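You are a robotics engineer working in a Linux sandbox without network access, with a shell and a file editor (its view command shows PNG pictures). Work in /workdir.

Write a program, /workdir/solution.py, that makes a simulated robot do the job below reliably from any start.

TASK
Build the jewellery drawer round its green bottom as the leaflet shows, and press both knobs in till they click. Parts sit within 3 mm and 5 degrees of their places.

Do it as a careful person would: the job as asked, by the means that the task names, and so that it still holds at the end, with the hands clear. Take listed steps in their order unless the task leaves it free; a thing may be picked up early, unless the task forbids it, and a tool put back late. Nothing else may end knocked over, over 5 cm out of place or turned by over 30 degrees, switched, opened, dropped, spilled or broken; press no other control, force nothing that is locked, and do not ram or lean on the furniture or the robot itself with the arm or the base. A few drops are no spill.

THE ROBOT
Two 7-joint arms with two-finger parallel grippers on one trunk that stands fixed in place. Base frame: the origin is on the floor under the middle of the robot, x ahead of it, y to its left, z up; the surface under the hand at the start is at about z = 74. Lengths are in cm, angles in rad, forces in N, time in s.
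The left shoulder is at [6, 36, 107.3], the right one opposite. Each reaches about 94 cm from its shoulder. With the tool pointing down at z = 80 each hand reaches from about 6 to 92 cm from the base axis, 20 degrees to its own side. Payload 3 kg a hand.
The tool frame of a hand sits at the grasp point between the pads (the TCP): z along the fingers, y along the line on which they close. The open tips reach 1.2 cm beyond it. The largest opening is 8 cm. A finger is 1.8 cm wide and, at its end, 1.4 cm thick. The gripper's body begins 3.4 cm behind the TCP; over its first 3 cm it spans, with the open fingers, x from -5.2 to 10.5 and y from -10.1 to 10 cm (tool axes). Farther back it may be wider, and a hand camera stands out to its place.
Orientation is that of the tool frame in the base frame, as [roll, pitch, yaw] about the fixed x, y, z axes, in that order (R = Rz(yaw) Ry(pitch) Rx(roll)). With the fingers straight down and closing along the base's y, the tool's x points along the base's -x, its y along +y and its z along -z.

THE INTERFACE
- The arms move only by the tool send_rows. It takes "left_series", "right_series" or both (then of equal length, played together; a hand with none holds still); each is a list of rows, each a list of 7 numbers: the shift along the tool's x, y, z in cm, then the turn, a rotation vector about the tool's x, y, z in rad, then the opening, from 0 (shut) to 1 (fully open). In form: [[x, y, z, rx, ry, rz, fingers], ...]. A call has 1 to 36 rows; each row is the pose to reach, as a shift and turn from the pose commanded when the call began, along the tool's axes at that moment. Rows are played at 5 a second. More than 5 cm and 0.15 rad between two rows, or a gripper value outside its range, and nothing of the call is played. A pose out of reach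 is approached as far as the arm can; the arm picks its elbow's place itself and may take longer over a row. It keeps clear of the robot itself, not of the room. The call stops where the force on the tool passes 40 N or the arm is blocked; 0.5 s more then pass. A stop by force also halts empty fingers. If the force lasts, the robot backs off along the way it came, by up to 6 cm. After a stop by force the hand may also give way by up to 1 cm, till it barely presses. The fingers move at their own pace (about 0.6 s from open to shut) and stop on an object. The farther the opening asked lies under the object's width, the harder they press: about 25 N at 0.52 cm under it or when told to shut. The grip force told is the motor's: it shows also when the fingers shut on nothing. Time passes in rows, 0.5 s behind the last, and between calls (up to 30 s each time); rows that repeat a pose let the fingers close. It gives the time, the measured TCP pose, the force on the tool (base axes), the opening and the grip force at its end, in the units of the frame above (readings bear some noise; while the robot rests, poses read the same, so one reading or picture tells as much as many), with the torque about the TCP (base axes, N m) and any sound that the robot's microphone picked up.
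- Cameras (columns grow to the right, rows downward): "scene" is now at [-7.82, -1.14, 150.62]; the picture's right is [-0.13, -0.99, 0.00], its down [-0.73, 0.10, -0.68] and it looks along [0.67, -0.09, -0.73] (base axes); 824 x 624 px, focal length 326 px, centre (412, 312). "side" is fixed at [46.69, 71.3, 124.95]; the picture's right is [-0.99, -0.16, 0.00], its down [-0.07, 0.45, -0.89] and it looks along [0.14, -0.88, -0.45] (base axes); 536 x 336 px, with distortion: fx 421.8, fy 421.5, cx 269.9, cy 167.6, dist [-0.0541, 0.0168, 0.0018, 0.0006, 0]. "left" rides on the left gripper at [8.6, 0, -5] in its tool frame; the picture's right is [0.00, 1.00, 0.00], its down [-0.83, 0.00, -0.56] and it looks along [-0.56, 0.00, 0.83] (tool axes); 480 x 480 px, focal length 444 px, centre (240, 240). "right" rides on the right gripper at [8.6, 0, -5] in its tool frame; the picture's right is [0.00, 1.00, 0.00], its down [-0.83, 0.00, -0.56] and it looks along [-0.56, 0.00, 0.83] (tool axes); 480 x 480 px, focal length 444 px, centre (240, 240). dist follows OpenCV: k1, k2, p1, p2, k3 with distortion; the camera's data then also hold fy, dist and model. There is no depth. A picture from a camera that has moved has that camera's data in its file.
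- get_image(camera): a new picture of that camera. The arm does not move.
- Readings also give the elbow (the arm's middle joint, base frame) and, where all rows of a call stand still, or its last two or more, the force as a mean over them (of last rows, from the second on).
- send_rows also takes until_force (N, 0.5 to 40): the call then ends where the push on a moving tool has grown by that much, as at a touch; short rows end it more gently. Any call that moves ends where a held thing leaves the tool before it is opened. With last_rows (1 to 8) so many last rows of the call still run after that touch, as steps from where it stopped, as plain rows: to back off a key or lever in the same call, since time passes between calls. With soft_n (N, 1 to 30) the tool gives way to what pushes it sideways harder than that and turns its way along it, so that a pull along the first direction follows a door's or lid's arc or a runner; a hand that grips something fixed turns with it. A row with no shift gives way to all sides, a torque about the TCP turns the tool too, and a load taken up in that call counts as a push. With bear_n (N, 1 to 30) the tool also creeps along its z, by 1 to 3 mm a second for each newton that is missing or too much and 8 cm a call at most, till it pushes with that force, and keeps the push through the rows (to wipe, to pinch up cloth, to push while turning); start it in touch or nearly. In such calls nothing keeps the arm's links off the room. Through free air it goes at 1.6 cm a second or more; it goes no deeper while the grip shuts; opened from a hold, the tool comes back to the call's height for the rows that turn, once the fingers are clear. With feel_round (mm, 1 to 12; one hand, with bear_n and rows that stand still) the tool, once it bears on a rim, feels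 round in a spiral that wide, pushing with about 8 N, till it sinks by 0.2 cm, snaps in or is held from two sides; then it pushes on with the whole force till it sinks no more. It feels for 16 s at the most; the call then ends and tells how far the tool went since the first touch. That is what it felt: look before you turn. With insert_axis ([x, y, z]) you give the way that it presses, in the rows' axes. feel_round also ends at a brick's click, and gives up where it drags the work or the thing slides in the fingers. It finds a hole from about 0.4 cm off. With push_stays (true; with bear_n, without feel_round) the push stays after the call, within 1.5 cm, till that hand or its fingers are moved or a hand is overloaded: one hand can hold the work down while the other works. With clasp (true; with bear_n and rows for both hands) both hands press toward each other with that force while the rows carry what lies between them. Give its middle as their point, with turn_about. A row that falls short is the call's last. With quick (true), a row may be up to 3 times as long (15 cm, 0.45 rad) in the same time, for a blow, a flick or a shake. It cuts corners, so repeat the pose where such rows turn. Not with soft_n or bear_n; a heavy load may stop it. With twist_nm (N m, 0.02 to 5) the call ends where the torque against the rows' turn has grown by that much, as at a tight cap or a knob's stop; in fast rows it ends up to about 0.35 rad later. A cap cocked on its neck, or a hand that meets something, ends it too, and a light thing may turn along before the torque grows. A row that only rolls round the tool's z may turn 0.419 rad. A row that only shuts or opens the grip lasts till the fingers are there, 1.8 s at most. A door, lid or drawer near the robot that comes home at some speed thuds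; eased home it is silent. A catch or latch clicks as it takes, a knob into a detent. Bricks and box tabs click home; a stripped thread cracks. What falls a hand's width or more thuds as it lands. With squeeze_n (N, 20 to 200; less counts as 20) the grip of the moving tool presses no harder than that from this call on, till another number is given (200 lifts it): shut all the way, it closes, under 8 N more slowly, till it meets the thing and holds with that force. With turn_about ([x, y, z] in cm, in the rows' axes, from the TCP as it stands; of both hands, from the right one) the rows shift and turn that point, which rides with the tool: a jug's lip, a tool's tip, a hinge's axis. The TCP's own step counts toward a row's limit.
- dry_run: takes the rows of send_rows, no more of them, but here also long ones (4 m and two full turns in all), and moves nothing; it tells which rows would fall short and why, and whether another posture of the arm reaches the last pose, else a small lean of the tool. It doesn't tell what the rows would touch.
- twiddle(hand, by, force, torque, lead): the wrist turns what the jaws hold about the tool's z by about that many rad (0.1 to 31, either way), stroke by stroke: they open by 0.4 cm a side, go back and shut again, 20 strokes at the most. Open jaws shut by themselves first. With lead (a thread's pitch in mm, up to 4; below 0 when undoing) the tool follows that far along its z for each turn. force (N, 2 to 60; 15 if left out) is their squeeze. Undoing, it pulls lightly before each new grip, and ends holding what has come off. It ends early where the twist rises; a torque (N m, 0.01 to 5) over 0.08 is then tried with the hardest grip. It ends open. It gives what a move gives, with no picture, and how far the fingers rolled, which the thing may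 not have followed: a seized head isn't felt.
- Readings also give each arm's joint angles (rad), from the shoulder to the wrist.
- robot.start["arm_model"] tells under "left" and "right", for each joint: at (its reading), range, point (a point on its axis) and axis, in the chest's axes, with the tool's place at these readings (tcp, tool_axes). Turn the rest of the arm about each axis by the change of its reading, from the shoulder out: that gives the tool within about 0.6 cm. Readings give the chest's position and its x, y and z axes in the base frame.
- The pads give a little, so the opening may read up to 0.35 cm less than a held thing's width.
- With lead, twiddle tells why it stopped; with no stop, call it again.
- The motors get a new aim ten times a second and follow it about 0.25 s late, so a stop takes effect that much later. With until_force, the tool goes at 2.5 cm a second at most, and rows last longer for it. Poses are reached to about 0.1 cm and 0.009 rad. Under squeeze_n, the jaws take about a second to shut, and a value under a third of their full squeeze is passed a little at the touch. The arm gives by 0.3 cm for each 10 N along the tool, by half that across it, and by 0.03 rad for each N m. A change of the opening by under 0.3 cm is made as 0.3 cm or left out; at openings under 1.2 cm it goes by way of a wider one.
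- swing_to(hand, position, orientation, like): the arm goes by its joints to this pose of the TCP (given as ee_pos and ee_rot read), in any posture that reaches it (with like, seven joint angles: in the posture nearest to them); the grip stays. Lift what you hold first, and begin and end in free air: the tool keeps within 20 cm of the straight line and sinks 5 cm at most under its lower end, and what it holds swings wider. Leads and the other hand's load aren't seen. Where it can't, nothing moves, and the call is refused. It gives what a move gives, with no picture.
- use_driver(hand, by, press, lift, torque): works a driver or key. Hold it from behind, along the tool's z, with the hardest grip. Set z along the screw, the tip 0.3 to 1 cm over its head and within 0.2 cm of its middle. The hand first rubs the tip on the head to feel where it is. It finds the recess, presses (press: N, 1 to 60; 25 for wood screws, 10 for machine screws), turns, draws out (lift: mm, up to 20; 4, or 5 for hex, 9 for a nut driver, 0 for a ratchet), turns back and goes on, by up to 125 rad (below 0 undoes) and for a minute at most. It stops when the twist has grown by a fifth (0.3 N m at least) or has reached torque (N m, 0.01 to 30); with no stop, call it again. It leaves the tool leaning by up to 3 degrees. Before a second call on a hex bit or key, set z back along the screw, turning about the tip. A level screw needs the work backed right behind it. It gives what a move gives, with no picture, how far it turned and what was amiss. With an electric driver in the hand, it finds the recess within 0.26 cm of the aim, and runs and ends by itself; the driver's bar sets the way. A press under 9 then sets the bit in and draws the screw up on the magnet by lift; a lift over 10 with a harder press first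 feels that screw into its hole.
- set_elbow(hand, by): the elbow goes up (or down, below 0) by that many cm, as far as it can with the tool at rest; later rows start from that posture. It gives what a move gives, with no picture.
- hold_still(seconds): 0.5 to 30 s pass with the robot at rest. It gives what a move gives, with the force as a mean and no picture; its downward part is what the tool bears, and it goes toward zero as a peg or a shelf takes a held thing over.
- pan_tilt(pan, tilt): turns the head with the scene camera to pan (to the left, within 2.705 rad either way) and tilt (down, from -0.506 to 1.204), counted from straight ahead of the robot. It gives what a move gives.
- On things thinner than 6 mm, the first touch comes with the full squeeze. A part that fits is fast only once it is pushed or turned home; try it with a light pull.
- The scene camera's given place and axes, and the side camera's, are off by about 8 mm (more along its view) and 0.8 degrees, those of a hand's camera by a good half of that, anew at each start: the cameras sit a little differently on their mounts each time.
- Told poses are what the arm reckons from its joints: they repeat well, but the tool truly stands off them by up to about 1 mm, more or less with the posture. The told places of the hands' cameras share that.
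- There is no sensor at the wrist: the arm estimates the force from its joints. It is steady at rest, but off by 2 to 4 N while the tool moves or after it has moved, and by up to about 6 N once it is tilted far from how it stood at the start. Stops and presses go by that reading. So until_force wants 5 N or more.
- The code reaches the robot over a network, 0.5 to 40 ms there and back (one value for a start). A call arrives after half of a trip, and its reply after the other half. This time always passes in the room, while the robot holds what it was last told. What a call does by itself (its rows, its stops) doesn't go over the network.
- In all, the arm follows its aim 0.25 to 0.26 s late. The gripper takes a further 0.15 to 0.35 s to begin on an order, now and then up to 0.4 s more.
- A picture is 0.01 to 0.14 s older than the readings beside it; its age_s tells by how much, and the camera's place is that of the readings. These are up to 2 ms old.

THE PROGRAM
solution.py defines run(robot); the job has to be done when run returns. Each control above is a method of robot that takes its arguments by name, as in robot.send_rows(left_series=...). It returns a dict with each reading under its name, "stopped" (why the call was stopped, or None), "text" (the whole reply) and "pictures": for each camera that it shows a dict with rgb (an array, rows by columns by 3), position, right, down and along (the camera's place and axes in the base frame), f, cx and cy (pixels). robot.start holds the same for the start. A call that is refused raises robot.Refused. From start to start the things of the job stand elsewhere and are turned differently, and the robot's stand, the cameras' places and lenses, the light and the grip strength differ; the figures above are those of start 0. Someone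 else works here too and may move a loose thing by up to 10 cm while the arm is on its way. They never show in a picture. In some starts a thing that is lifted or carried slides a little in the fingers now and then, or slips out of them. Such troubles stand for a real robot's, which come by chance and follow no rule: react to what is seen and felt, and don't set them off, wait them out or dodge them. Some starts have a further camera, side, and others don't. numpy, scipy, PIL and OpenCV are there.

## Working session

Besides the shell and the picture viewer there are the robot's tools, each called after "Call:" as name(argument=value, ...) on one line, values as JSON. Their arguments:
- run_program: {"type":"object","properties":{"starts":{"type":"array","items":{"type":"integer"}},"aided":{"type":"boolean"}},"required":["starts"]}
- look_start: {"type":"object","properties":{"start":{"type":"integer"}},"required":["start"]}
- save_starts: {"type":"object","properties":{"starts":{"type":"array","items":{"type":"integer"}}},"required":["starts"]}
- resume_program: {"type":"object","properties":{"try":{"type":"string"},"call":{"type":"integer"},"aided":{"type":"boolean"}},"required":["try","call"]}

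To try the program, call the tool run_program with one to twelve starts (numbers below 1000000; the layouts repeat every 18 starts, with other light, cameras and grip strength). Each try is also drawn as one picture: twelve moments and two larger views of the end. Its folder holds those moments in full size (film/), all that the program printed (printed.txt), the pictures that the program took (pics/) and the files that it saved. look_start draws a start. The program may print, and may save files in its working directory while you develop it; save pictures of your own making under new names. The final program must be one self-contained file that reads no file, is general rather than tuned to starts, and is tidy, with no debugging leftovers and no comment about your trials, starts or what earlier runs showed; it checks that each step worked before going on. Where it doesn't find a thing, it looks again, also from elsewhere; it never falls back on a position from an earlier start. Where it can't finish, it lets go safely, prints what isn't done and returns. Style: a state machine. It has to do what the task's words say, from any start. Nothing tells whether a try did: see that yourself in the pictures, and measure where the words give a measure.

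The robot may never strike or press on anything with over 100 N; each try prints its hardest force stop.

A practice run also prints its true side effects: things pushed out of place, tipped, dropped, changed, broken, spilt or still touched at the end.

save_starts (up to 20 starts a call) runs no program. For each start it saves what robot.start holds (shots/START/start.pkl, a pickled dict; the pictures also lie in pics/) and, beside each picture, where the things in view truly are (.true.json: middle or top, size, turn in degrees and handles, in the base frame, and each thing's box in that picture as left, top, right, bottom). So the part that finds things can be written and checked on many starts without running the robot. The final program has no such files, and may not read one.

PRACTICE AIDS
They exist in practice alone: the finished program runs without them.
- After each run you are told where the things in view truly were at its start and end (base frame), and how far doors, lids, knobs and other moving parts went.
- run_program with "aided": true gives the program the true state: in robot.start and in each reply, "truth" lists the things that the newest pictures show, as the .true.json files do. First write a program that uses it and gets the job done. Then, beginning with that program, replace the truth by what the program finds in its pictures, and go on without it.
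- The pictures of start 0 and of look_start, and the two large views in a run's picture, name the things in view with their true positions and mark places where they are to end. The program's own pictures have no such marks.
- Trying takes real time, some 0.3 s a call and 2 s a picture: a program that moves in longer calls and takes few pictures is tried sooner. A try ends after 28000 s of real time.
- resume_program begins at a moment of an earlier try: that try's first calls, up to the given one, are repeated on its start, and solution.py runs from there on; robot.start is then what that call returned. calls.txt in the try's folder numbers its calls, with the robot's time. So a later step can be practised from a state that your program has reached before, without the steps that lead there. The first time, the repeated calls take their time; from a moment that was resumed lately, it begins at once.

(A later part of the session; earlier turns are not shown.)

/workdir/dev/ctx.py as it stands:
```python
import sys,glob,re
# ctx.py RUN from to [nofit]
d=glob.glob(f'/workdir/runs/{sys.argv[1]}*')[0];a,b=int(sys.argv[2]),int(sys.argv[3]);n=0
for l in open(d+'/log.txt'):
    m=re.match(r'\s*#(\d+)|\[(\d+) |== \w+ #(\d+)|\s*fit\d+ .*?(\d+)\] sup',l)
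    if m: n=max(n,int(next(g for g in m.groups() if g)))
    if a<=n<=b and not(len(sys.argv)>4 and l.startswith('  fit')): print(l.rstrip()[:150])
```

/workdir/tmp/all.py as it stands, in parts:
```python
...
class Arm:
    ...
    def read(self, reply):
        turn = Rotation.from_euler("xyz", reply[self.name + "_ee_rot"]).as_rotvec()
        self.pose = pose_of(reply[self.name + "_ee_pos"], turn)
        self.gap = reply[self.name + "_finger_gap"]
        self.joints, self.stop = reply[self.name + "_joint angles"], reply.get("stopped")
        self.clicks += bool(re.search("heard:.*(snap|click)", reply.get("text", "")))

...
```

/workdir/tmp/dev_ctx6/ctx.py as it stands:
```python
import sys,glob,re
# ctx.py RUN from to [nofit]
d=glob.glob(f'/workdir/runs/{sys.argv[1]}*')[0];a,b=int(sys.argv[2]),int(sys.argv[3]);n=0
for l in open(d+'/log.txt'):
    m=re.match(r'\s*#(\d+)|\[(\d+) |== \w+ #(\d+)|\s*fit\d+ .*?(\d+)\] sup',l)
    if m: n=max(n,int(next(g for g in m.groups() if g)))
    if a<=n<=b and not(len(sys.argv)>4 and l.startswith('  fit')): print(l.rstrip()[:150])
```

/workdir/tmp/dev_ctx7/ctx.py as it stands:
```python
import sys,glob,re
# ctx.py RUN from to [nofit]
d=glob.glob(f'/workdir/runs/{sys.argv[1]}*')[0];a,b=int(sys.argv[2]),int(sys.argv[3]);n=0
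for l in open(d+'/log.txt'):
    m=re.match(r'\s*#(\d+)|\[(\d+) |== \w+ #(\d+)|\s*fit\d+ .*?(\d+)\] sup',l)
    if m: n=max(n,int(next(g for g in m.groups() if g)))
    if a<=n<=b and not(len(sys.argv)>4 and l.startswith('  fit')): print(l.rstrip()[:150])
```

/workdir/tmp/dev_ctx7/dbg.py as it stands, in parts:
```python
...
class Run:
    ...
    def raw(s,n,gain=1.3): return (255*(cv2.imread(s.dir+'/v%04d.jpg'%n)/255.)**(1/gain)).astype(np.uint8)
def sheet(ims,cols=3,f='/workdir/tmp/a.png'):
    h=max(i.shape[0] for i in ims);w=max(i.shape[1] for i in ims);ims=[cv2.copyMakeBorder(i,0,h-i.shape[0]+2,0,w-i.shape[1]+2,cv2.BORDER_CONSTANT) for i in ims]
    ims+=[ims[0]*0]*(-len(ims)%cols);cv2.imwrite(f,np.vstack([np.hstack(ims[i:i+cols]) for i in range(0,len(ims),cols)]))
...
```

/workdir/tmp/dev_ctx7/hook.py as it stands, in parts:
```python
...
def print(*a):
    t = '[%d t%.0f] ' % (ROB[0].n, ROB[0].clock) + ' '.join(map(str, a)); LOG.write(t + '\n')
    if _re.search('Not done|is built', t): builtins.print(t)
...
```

View /workdir/tmp/a.png

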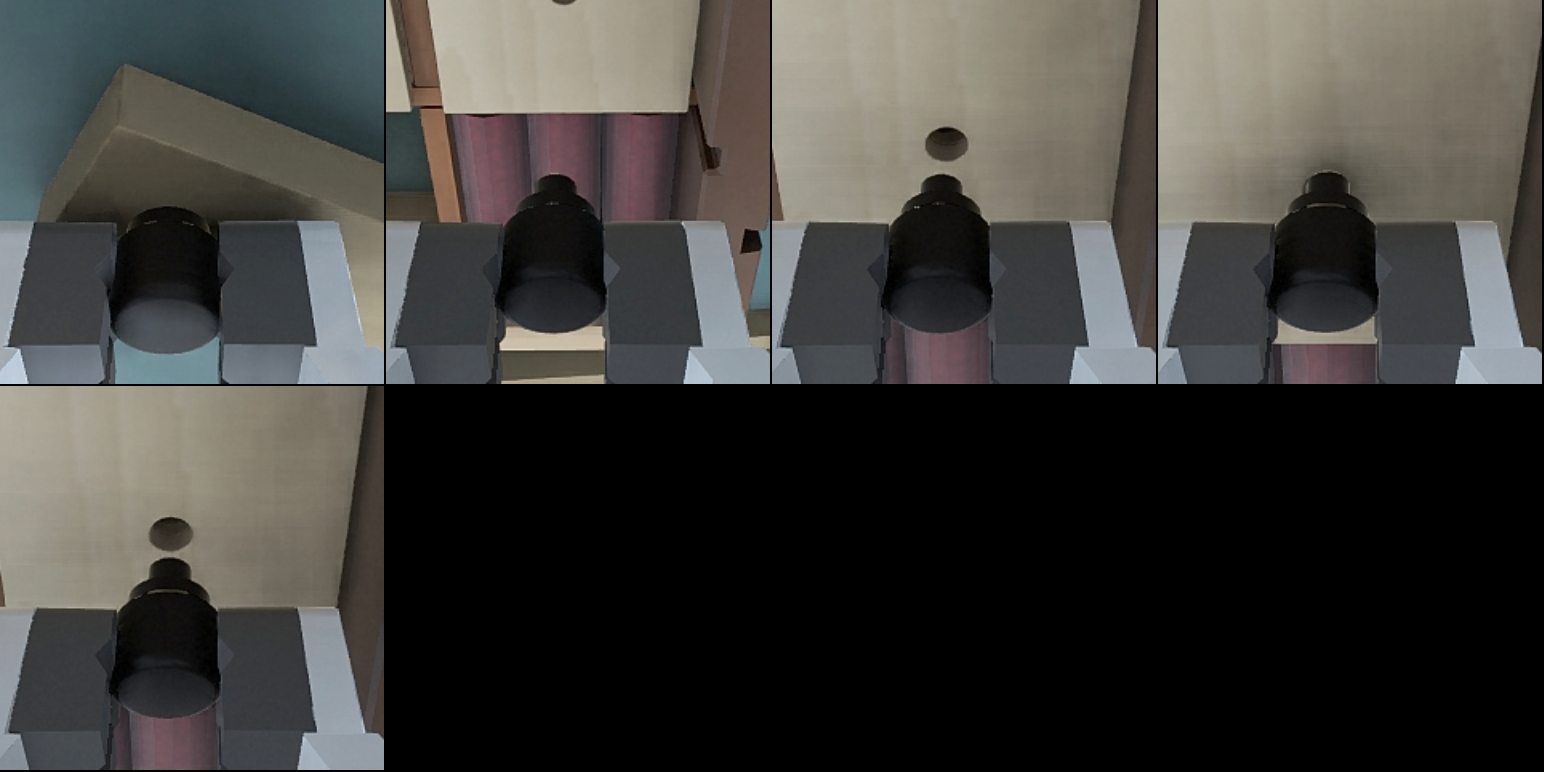

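```bash
cd /workdir && python3 dev/ctx.py 023_start53 296 352 nofit | cut -c1-120; cat > tmp/q.py <<'EOF'
exec(open('/workdir/dev/dbg.py').read())
R=Run('023_start53')
for n in (300,306,316,318,320,332,348,350):
    if n in R.V: print(n,R.V[n]['state'],[(t['name'][:5],t['centre'],t['tilt'],t['yaw']) for t in R.V[n]['truth'] if ('divider' in t['name'] or t['name'] in('drawer face','drawer end')) and t['centre'][1]<12])
ns=[n for n in (306,318,320,332,348,350) if n in R.V]
sheet([R.raw(n) for n in ns],3);print(ns)
EOF
python3 tmp/q.py
```

```text
  #296 t381 l n6 squee=60 p[66.68 28.78 76.65] F[-1.  0.  3.] gap0.56
  #298 t382 l n4  p[66.71 28.77 77.81] F[-2.  1. -1.] gap0.56
== approach #298
  #299 t384 l n4  p[66.67 28.81 83.58] F[-1. -0. -0.] gap0.56
  #300 t386 l n10  p[63.05  6.53 86.81] F[-1.  0.  2.] gap0.56
== align #301
  #302 t388 l n8  p[63.04  6.5  82.72] F[-2. -1.  0.] gap0.56
  #304 t390 l n2  p[63.04  6.51 82.28] F[-1.  0.  2.] gap0.56
== lower #304
  #305 t392 l n8 until=7 p[63.37  6.59 81.32] F[-3.  0.  2.] gap0.56
[306 t392] the short divider has moved 0.35 cm in the fingers
[306 t392] the short divider is caught 4.29 cm over its seat
  #307 t394 l n4  p[63.34  6.58 82.6 ] F[-0. -1. -0.] gap0.56
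== align #307
  #308 t395 l n3  p[63.08  6.54 82.8 ] F[-1.  0.  0.] gap0.56
  #310 t396 l n2  p[63.1   6.53 82.31] F[-2.  2.  1.] gap0.56
== lower #310
  #311 t398 l n8 until=7 p[63.33  6.54 81.36] F[-2. -3.  2.] gap0.56
  #313 t400 l n7 until=7 p[63.2   6.56 80.33] F[-2.  1.  2.] gap0.56
  #315 t402 l n7 until=7 p[63.16  6.54 79.35] F[-3. -1.  1.] gap0.56
  #317 t404 l n7 until=7 p[63.08  6.54 78.41] F[-2.  1.  2.] gap0.56
  #319 t406 l n7 until=7 p[63.16  6.55 78.3 ] F[-3. -1.  1.] gap0.56 stopped in row 4: TOUCH
[320 t406] the short divider is caught 1.43 cm over its seat
  #321 t409 l n11  p[63.09  6.54 82.37] F[-1.  0. -0.] gap0.56
== align #321
  #322 t410 l n4  p[63.07  6.4  82.74] F[ 0. -0.  1.] gap0.56
  #324 t411 l n2  p[63.07  6.41 82.26] F[-3. -1. -0.] gap0.56
  #325 t412 l n2  p[63.06  6.41 82.25] F[-3. -1. -0.] gap0.56
  #326 t413 l n2  p[63.07  6.52 82.24] F[-3. -2. -1.] gap0.56
  #327 t414 l n2  p[63.06  6.39 82.24] F[-2.  0.  2.] gap0.56
  #328 t415 l n2  p[63.16  6.5  82.26] F[-2.  1.  1.] gap0.56
== lower #328
  #329 t417 l n8 until=7 p[63.33  6.48 81.34] F[-2. -0.  0.] gap0.56
  #331 t419 l n7 until=7 p[63.47  6.5  81.05] F[-4. -1.  0.] gap0.56 stopped in row 5: TOUCH
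[332 t419] the short divider is caught 4.07 cm over its seat
  #333 t420 l n4  p[63.49  6.52 82.53] F[-1. -0.  1.] gap0.56
== align #333
  #334 t421 l n3  p[63.11  6.64 82.74] F[-1.  1.  1.] gap0.56
  #336 t422 l n2  p[63.1   6.63 82.22] F[-1.  1.  4.] gap0.56
  #337 t423 l n2  p[63.1   6.63 82.21] F[-1.  1.  3.] gap0.56
  #338 t424 l n2  p[63.1   6.63 82.21] F[-1.  1.  3.] gap0.56
  #339 t425 l n2  p[63.1   6.63 82.21] F[-2.  2.  3.] gap0.56
  #340 t426 l n2  p[63.1   6.62 82.21] F[-2.  0.  2.] gap0.56
== lower #340
  #341 t428 l n8 until=7 p[63.31  6.6  81.28] F[-2.  1.  0.] gap0.56
  #343 t430 l n7 until=7 p[63.19  6.63 80.29] F[-1.  0.  2.] gap0.56
  #345 t432 l n7 until=7 p[63.15  6.67 79.32] F[-1.  1.  2.] gap0.56
  #347 t435 l n7 until=7 p[63.11  6.53 78.35] F[-2. -0.  1.] gap0.56
  #349 t436 l n7 until=7 p[63.16  6.62 78.27] F[-2. -1.  1.] gap0.56 stopped in row 4: TOUCH
[350 t436] the short divider is caught 1.40 cm over its seat
  #351 t439 l n11  p[63.11  6.68 82.47] F[-2. -0. -0.] gap0.56
== align #351
  #352 t440 l n4  p[63.16  6.56 82.77] F[-2.  1. -1.] gap0.56
306 lower [('drawe', [58.7, 2.4, 76.5], 0, -79.0), ('drawe', [71.6, 4.9, 76.5], 0, -79.0), ('short', [64.9, 6.9, 79.8], 7, -79.0), ('long ', [65.3, 3.7, 75.7], 0, -79.0)]
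316 lower [('drawe', [58.7, 2.5, 76.5], 0, -79.0), ('drawe', [71.7, 4.9, 76.5], 0, -79.0), ('short', [64.8, 6.9, 78.0], 2, -79.0), ('long ', [65.4, 3.8, 75.7], 0, -79.0)]
318 lower [('drawe', [58.7, 2.5, 76.5], 0, -79.0), ('drawe', [71.7, 4.9, 76.5], 0, -79.0), ('short', [64.7, 6.9, 77.1], 1, -79.0), ('long ', [65.4, 3.8, 75.7], 0, -79.0)]
320 lower [('drawe', [58.8, 2.5, 76.5], 0, -79.0), ('drawe', [71.7, 4.9, 76.5], 0, -79.0), ('short', [64.8, 6.9, 77.0], 1, -79.0), ('long ', [65.4, 3.8, 75.7], 0, -79.0)]
332 lower [('drawe', [58.8, 2.5, 76.5], 0, -79.0), ('drawe', [71.8, 4.8, 76.5], 0, -79.0), ('short', [65.0, 6.8, 79.6], 5, -79.0), ('long ', [65.4, 3.8, 75.7], 0, -79.0)]
348 lower [('drawe', [58.7, 2.5, 76.5], 0, -79.0), ('drawe', [71.7, 4.9, 76.5], 0, -79.0), ('short', [64.7, 6.9, 77.0], 2, -80.0), ('long ', [65.4, 3.8, 75.7], 0, -79.0)]
350 lower [('drawe', [58.8, 2.6, 76.5], 0, -79.0), ('drawe', [71.7, 5.0, 76.5], 0, -79.0), ('short', [64.8, 6.9, 77.0], 1, -79.0), ('long ', [65.4, 3.8, 75.7], 0, -79.0)]
[306, 318, 320, 332, 348, 350]
```

View /workdir/tmp/a.png

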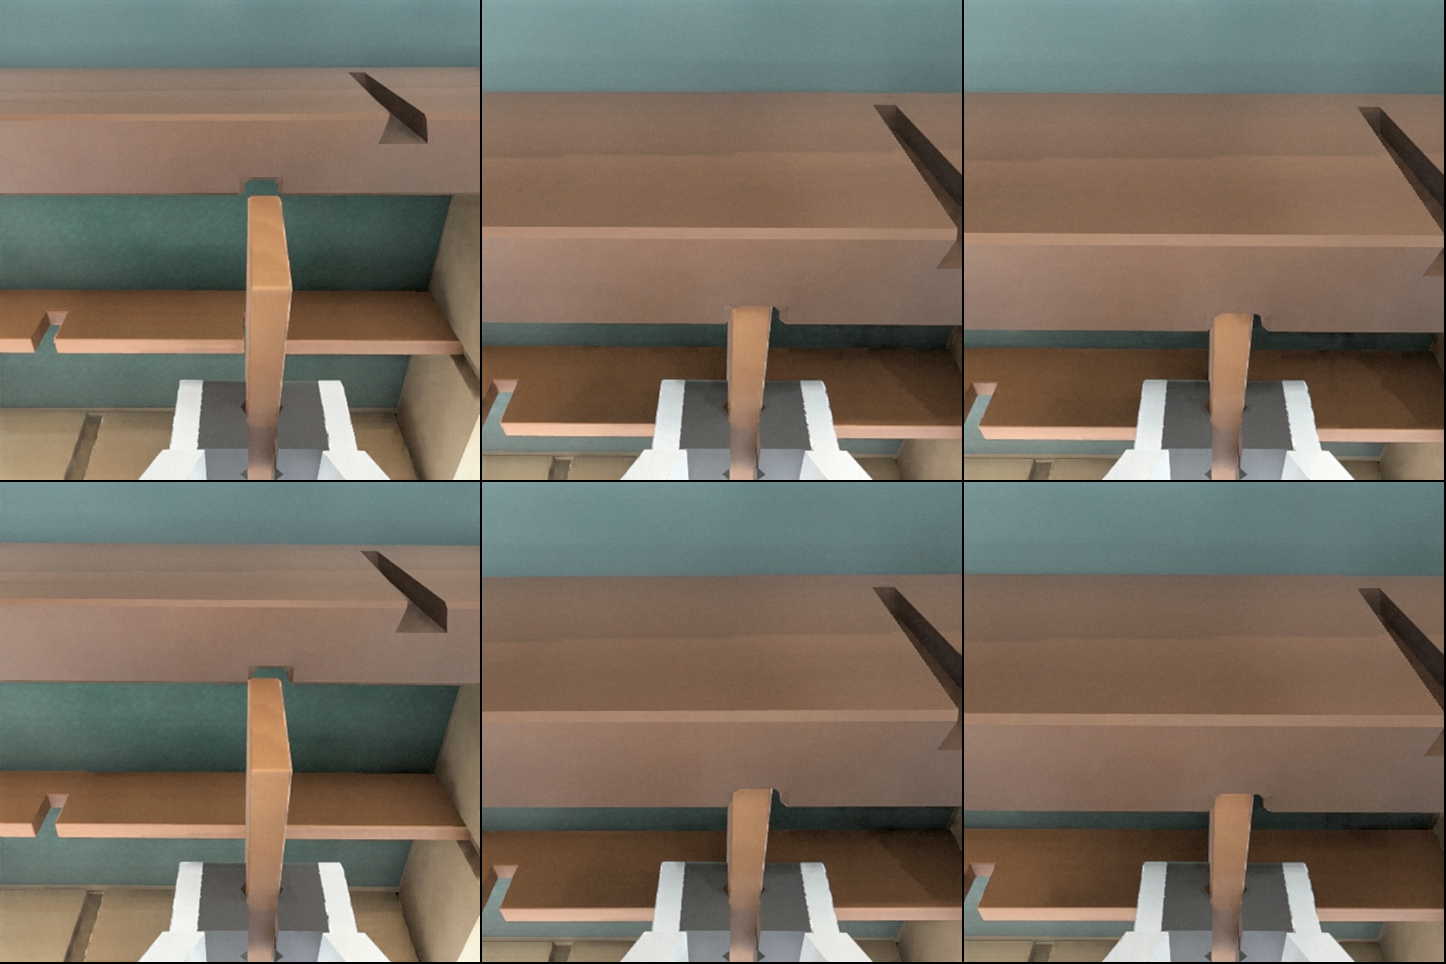

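```bash
cd /workdir && cat > solution.py <<'EOF'
import numpy as np
def run(robot):
    def show(tag,r): print(tag,np.round(r['left_ee_pos'],2),np.round(r['left_ft_force']),(r.get('stopped') or '')[:20])
    show('start',robot.start)
    for f in (10,14):
        show('push%d'%f,robot.send_rows(left_series=[[0,0,.1*k,0,0,0,0] for k in range(1,13)],until_force=f))
        r=robot.get_image(camera='left');print([(t['centre'],t['tilt']) for t in r['truth'] if 'divider' in t['name'] and t['centre'][1]<12])
EOF
```

```text
(no output)
```

Call:
resume_program(try="023_start53", call=320, aided=true)

```text
start 53: the program ran to its end; ended at 411 s after 4 calls; force stops 0; side effects: dr cross1 is still touched; picture: runs/024_start53/film.png
truly, at the start (base frame, cm): lined drawer bottom middle [68.2, 4.7, 74.2], turned 101.0 degrees; drawer face middle [52.2, 2.2, 76.5], turned -94.0 degrees; drawer end middle [46.2, 3.0, 76.8], turned -90.0 degrees; drawer side middle [68.3, 24.5, 76.8], turned -90.0 degrees; short divider middle [68.3, 33.0, 75.6], turned -90.0 degrees; drawer side middle [68.3, 20.0, 76.8], turned -90.0 degrees; short divider middle [68.3, 28.8, 75.6], turned -90.0 degrees; long divider middle [55.8, 27.5, 75.6], turned -90.0 degrees; ring roll middle [72.9, -32.3, 75.4], turned 14.0 degrees; ring roll middle [81.1, -26.9, 75.4], turned -72.0 degrees; ring roll middle [72.1, -14.7, 75.4], turned -155.0 degrees; watch pillow middle [70.0, -24.8, 75.8], turned -154.0 degrees; small cover middle [60.2, -15.6, 74.5], turned 28.0 degrees; drawer pull middle [46.7, 36.3, 76.1], turned 141.0 degrees; small cover middle [48.7, -15.7, 74.5], turned 73.0 degrees; drawer pull middle [43.2, 1.5, 76.1], turned -91.0 degrees
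truly, at the end (base frame, cm): lined drawer bottom middle [65.3, 3.7, 74.2], turned 101.0 degrees; drawer face middle [58.7, 2.4, 76.5], turned -79.0 degrees; drawer end middle [71.6, 4.9, 76.5], turned -79.0 degrees; drawer side middle [64.2, 13.5, 76.5], turned -79.0 degrees; short divider middle [68.3, 33.0, 75.6], turned -90.0 degrees; drawer side middle [67.9, -5.8, 76.5], turned -79.0 degrees; short divider middle [64.8, 6.8, 75.7], turned -79.0 degrees; long divider middle [65.3, 3.7, 75.7], turned -79.0 degrees; ring roll middle [72.9, -32.3, 75.4], turned 14.0 degrees; ring roll middle [81.1, -26.9, 75.4], turned -72.0 degrees; ring roll middle [72.1, -14.7, 75.4], turned -155.0 degrees; watch pillow middle [70.0, -24.8, 75.8], turned -154.0 degrees; small cover middle [60.2, -15.6, 74.5], turned 28.0 degrees; drawer pull middle [46.7, 36.3, 76.1], turned 141.0 degrees; small cover middle [48.7, -15.7, 74.5], turned 73.0 degrees; drawer pull middle [43.2, 1.5, 76.1], turned -91.0 degrees
start [63.16  6.56 78.27] [-3. -1.  0.] 
push10 [63.13  6.49 77.19] [-2.  1.  4.] 
[([64.7, 6.8, 75.9], 1), ([65.3, 3.7, 75.7], 0)]
push14 [63.11  6.47 77.02] [-2.  1.  3.] stopped in row 9 (le
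[([64.8, 6.8, 75.7], 0), ([65.3, 3.7, 75.7], 0)]
```

```bash
cd /workdir && grep -v "^  fit" runs/023_start52/log.txt | grep -B7 -A3 -i "passes\|40 N\|overload\|passed" | cut -c1-190; echo; python3 dev/ctx.py 023_start54 514 560 nofit | cut -c1-130 | grep -v "gap8.00"; echo; python3 dev/ctx.py 023_start54 722 745 | cut -c1-130 | head -32
```

```text
  #70 t123 r n5  p[ 49.57 -36.58  87.44] F[-1. -0. -0.] gap8.01  
== plan #71 
== slide_bottom #71 
  #73 t126 r n11  p[62.49 -7.97 95.42] F[ 0.  1. -1.] gap8.01  
  #75 t128 r n6  p[ 60.16 -10.11  83.74] F[1. 1. 0.] gap3.00  
  #76 t130 r n8  p[ 60.1  -10.14  76.82] F[1. 0. 0.] gap3.00  
  #77 t132 r n10 until=6 p[ 60.15 -10.14  75.68] F[ 0. -1.  0.] gap3.00 stopped in row 7: TOUCH 
  #78 t133 r n3  p[ 60.19 -10.12  75.68] F[0. 1. 0.] gap3.00 stopped in row 3: the force on the tool passed its limit at 40 N (the readings are from after the stop) 
  #79 t134 r n5  p[ 61.27 -11.14  75.71] F[0. 0. 0.] gap3.00  
  #80 t136 r n5  p[ 61.22 -11.11  77.18] F[-1.  1. -1.] gap3.00  
  #82 t138 r n5  p[ 61.23 -11.12  83.77] F[ 0. -1. -1.] gap3.00  

== pick #514 ('pillow', 'right', None, 'lean 0.70', 'width 4.9 open 7.3', 'skew')
  #515 t672 r n3  p[ 87.52 -41.04  83.8 ] F[-1. -1. -1.] gap8.01
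  #517 t674 r n8  p[ 91.17 -39.69  79.39] F[-1. -2. -0.] gap7.19
  #519 t675 r n3  p[ 91.66 -39.43  78.62] F[-2. -2. -1.] gap7.19
  #520 t676 r n2  p[ 91.76 -39.39  78.56] F[-1. -2. -1.] gap7.19
  #521 t678 r n9 until=8 p[ 93.07 -38.89  76.95] F[-1. -2. -2.] gap7.19
  #522 t681 r n6 squee=25 p[ 93.07 -38.9   76.97] F[-1. -2. -2.] gap5.41
  #523 t683 r n6  p[ 93.07 -38.9   76.97] F[-1. -2. -2.] gap7.22
[523 t683] pick: the pillow is not in the fingers, which have shut to 5.4 cm
== plan #523
== search #523
  #524 dry right hand would fall short: row 2, 3, 4, 5, 6 (row 2: the arm is stretched; short by 1.6 cm and 0.175 rad; another pos
  #526 t684 r n5  p[ 93.08 -38.97  83.81] F[-1. -2. -2.] gap7.22
  #527 t687 r n8  p[ 81.85 -43.4   98.19] F[-1. -2. -1.] gap8.01
  #531 t693 r n25  p[ 89.11 -38.34  90.16] F[-0. -3. -2.] gap8.01
  #533 t700 r n29  p[ 86.19 -41.71  88.83] F[-1. -2. -1.] gap8.01
[534 t700] found the pillow at [ 93.6 -38.7  75.8]
== plan #534
== check #534
  #537 t705 r n12  p[ 66.43 -11.16  94.8 ] F[-0. -2. -3.] gap8.01
  #539 t708 r n16  p[ 66.66 -13.12  94.66] F[-0. -1. -1.] gap8.01
== plan #540
== pick #541 ('pillow', 'right', None, 'lean 0.82', 'width 4.9 open 7.3', 'skew')
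  #542 t713 r n14  p[ 86.25 -40.44  84.5 ] F[-1. -2. -1.] gap8.01
  #544 t716 r n8  p[ 90.48 -39.46  80.55] F[-1. -3. -1.] gap7.19
  #546 t717 r n3  p[ 91.12 -39.34  79.9 ] F[-0. -2. -1.] gap7.19
  #547 t719 r n9 until=8 p[ 92.68 -38.98  78.4 ] F[-0. -3. -2.] gap7.19
  #548 t722 r n6 squee=25 p[ 92.77 -39.    78.39] F[-0. -3. -2.] gap4.93
  #550 t723 r n4  p[ 92.7  -38.94  79.56] F[-1. -2. -3.] gap4.93
== set_down #550
  #552 t725 r n5  p[ 92.71 -38.98  85.65] F[-2. -2. -2.] gap4.93
  #553 t728 r n14  p[ 76.06 -37.18  85.6 ] F[ 1. -3. -2.] gap4.93
  #554 t730 r n7  p[ 76.06 -37.16  80.56] F[-0. -2. -2.] gap4.93
  #555 t733 r n13 until=6 p[ 76.1  -37.14  78.65] F[-1. -2. -2.] gap4.93 stopped in row 13: TOUCH
== let_go #555
  #556 t735 r n6  p[ 76.09 -37.14  78.65] F[-1. -2. -2.] gap5.94
  #557 t737 r n5  p[ 76.11 -37.18  81.12] F[-1. -4. -3.] gap5.94
  #560 t738 r n2  p[ 76.1  -37.15  83.81] F[-1. -3. -3.] gap5.94

  #722 t937 r n8  p[ 64.83 -43.54  78.28] F[-1. -2. -1.] gap2.75
  fit917 knob [721, 723] sup 0.60/0.65 n 182 [-0.03  0.02  0.04] [-0.    -0.     0.016]
  #724 t938 r n3  p[ 64.39 -43.21  77.44] F[-2. -2. -2.] gap2.75
  #725 t940 r n9 until=8 p[ 63.45 -42.74  75.48] F[-1. -1. -1.] gap2.75
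  #726 t943 r n6 squee=60 p[ 63.45 -42.74  75.48] F[-1. -2. -1.] gap1.23
  fit918 knob [727] sup 0.64/0.02 n 35 [ 0.05 -0.   -0.07] [0.    0.001 0.   ]
  fit919 knob [727] sup 0.71/0.03 n 36 [-0.   -0.01 -0.05] [0.022 0.04  0.   ]
  fit920 knob [727] sup 0.71/0.03 n 37 [ 0.01 -0.01  0.  ] [0.001 0.003 0.   ]
  #728 t944 r n4  p[ 63.48 -42.74  76.76] F[-0. -2. -2.] gap1.23
== approach #728
  #729 t945 r n4  p[ 63.45 -42.68  82.63] F[-1. -2. -2.] gap1.23
  #730 t949 r n14  p[ 66.83 -42.79  82.58] F[-0. -3. -3.] gap1.23
  #731 t951 r n3  p[ 66.83 -42.79  81.96] F[-0. -3. -4.] gap1.23
  fit921 knob [732] sup 0.72/0.42 n 60 [-0.03  0.06 -0.01] [0.001 0.    0.   ]
  fit922 stand [732] sup 0.00/0.00 n 11 [0. 0. 0.] [0. 0. 0.]
[732 t951] approach: the place for the knob is not where it was
== put_back #732
== set_down #732
  fit923 knob [733] sup 0.69/0.34 n 57 [-0.03  0.03 -0.01] [-0. -0. -0.]
  #734 t952 r n1  p[ 66.84 -42.81  82.59] F[ 0. -3. -4.] gap1.23
  #735 t955 r n14  p[ 63.43 -42.68  82.62] F[-1. -2. -3.] gap1.23
  #736 t957 r n7  p[ 63.43 -42.69  77.42] F[-1. -2. -3.] gap1.23
  #737 t960 r n13 until=6 p[ 63.5  -42.66  75.48] F[-1. -1. -2.] gap1.23 stopped in row 13: TOUCH
== let_go #737
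  #738 t962 r n6  p[ 63.5  -42.66  75.48] F[-1. -1. -2.] gap2.22
  #739 t965 r n9  p[ 63.44 -42.63  80.6 ] F[-0. -1. -1.] gap2.22
  #742 t966 r n3  p[ 63.44 -42.68  83.75] F[-1. -1. -3.] gap2.22
  #743 t968 r n11  p[ 59.41 -40.33  86.87] F[ 0. -2. -3.] gap8.01
  #745 t970 r n6  p[ 64.44 -43.11  87.32] F[-1. -3. -3.] gap8.01
```

```bash
cd /workdir && grep -h -A3 "until=6" runs/023_start5[0-4]/log.txt | grep -B1 " n3 \| n5 " | grep -A1 "until=6" | grep " n3 " | cut -c1-80 | head -12; python3 dev/ctx.py 023_start49 841 932 nofit | cut -c1-130 | grep -v "gap8.0\|gap7.9\|gap5.0\|gap4.9"; cat > tmp/q.py <<'EOF'
exec(open('/workdir/dev/dbg.py').read())
R=Run('023_start49')
ns=[n for n in sorted(R.V) if 836<n<842 or 895<n<931]
ns=ns[1:3]+ns[-12:-6]
sheet([cv2.resize(R.raw(n),None,fx=.7,fy=.7) for n in ns],4);print(ns)
EOF
python3 tmp/q.py
```

```text
  #53 t101 l n3  p[64.49 -4.62 75.71] F[-3.  0. 10.] gap2.98  
  #63 t116 l n3  p[61.57 -4.93 75.7 ] F[-2.  2.  9.] gap3.06  
  #257 t342 l n3  p[49.52 -3.38 76.22] F[-3.  3. 10.] gap0.00  
  #78 t133 r n3  p[ 60.19 -10.12  75.68] F[0. 1. 0.] gap3.00 stopped in row 3: t
  #88 t146 r n3  p[ 60.17 -10.16  75.69] F[-2.  0.  8.] gap2.97  
  #98 t160 r n3  p[ 64.   -17.58  75.7 ] F[-2.  1.  7.] gap3.02  
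  #53 t103 l n3  p[68.23  4.59 75.76] F[-1.  0.  7.] gap2.96  
  #54 t108 r n3  p[ 71.09 -25.58  75.67] F[-4. -1.  6.] gap2.99  
  #64 t124 r n3  p[ 68.84 -22.33  75.68] F[ 0. -1.  3.] gap3.04  
  #74 t139 r n3  p[ 63.79 -11.56  75.68] F[-3. -2.  5.] gap3.01  
  #84 t154 r n3  p[61.66 -9.97 75.69] F[-3. -1.  6.] gap3.01  
  #94 t170 r n3  p[ 70.73 -17.47  75.68] F[-2. -1.  5.] gap3.06  
[841 t1070] found the knob at [ 57.  -33.7  75.7]
== plan #841
  #843 t1092 r n0 hand=right posit=[52.0, -50.0, 106.0] orien=[3.141592653589793, 2.220446049250313e-16, 3.141592653589793] like=[
== check #843
== plan #849
== pick #850 ('knob', 'right', None, 'lean 0.55', 'width 1.3 open 2.7', '')
  #853 t1103 r n8  p[ 56.76 -31.28  79.86] F[-2.  4.  1.] gap2.72
  #855 t1105 r n4  p[ 56.85 -31.78  78.67] F[-1.  3.  2.] gap2.72
  #856 t1107 r n9 until=8 p[ 57.   -33.03  76.85] F[-0.  2.  4.] gap2.72
  #857 t1109 r n6 squee=60 p[ 57.   -33.03  76.85] F[-0.  2.  4.] gap1.21
  #859 t1110 r n4  p[ 56.99 -32.99  78.01] F[1. 2. 3.] gap1.21
== approach #859
  #860 t1112 r n4  p[ 56.97 -33.03  82.8 ] F[0. 2. 2.] gap1.21
  #861 t1115 r n12  p[ 56.69 -39.15  82.88] F[ 1.  1. -2.] gap1.21
  #862 t1116 r n3  p[ 56.71 -39.26  82.22] F[ 3. -1. -1.] gap1.21
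== align #863
  #864 t1118 r n8  p[ 56.55 -39.16  78.07] F[ 1. -0. -2.] gap1.21
  #866 t1119 r n2  p[ 56.58 -39.21  77.64] F[ 1. -0. -2.] gap1.21
== lower #866
  #867 t1121 r n6 until=7 p[ 56.56 -39.18  76.84] F[ 2.  0. -2.] gap1.21
== let_go #867
  #868 t1123 r n6  p[ 56.57 -39.18  76.85] F[ 2. -0. -2.] gap1.71
  #869 t1125 r n7  p[ 56.53 -39.2   80.55] F[2. 1. 0.] gap1.71
== plan #869
== pick #870 ('knob', 'right', 'front knob', 'lean 0.00', 'width 1.3 open 2.7', '')
  #871 t1126 r n3  p[ 56.5  -39.23  83.76] F[ 0.  0. -4.] gap1.71
  #874 t1130 r n8  p[ 57.   -38.61  79.85] F[0. 2. 0.] gap2.75
  #876 t1132 r n3  p[ 57.03 -38.63  78.82] F[ 0. -0.  2.] gap2.75
  #877 t1134 r n9 until=8 p[ 56.99 -38.6   76.71] F[3. 1. 1.] gap2.75
  #878 t1136 r n6 squee=60 p[ 56.99 -38.6   76.71] F[3. 1. 1.] gap1.24
  #880 t1138 r n4  p[ 56.99 -38.54  77.92] F[1. 0. 1.] gap1.24
== approach #880
  #881 t1139 r n4  p[ 56.97 -38.57  82.93] F[ 0.  3. -1.] gap1.24
  #882 t1142 r n12  p[56.03 -9.96 84.56] F[3. 1. 0.] gap1.24
== align #883
  #884 t1144 r n8  p[ 56.09 -10.02  80.46] F[0. 0. 2.] gap1.28
  #886 t1145 r n2  p[ 56.05 -10.03  79.93] F[0. 1. 0.] gap1.28
== lower #886
  #887 t1147 r n5 until=7 p[ 56.07 -10.04  79.27] F[2. 0. 1.] gap1.28
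  #888 t1148 r n5 until=7 p[ 56.12 -10.01  79.04] F[ 1. -1.  2.] gap1.28 stopped in row 5: TOUCH
== snap_in #889
  #890 t1151 r n21 until=20 p[56.19 -9.97 78.92] F[ 1. -1.  5.] gap1.28 stopped in row 11: TOUCH heard: snap
== let_go #890
  #891 t1153 r n6  p[ 56.07 -10.06  78.81] F[1. 0. 2.] gap1.87
  #892 t1155 r n5  p[ 56.12 -10.03  81.33] F[-1.  0.  1.] gap1.87
== check #892
  #895 t1156 r n2  p[ 56.06 -10.02  83.76] F[ 1.  1. -0.] gap1.87
  FLAW front knob: off [-0.06  0.05 -0.  ] turned 0.004 support 0.76 free 0.78 rise -0.03 proud None
== plan #899
== draw_out #899
  #900 t1165 r n7  p[ 59.45 -37.56  83.7 ] F[1. 1. 1.] gap0.00
  #901 t1167 r n8  p[ 59.5  -37.56  77.64] F[2. 2. 2.] gap0.00
  #902 t1169 r n10 until=6 p[ 59.56 -37.5   76.62] F[-3.  2. 18.] gap0.00 stopped in row 8: TOUCH
  #903 t1170 r n3  p[ 59.57 -37.49  76.6 ] F[1. 1. 6.] gap0.00
  #904 t1173 r n11  p[ 63.59 -38.41  76.58] F[ 2. -0.  7.] gap0.00
  #905 t1174 r n5  p[ 63.41 -38.32  77.8 ] F[-0.  2.  0.] gap0.00
  #908 t1176 r n5  p[ 63.38 -38.29  83.76] F[ 2.  1. -1.] gap0.00
[912 t1180] draw_out: the knob is not where it was
== plan #912
== search #912
[930 t1199] found the knob at [ 61.4 -37.8  74.7]
== plan #930
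== check #930
[839, 841, 839, 841, 897, 899, 910, 912]
```

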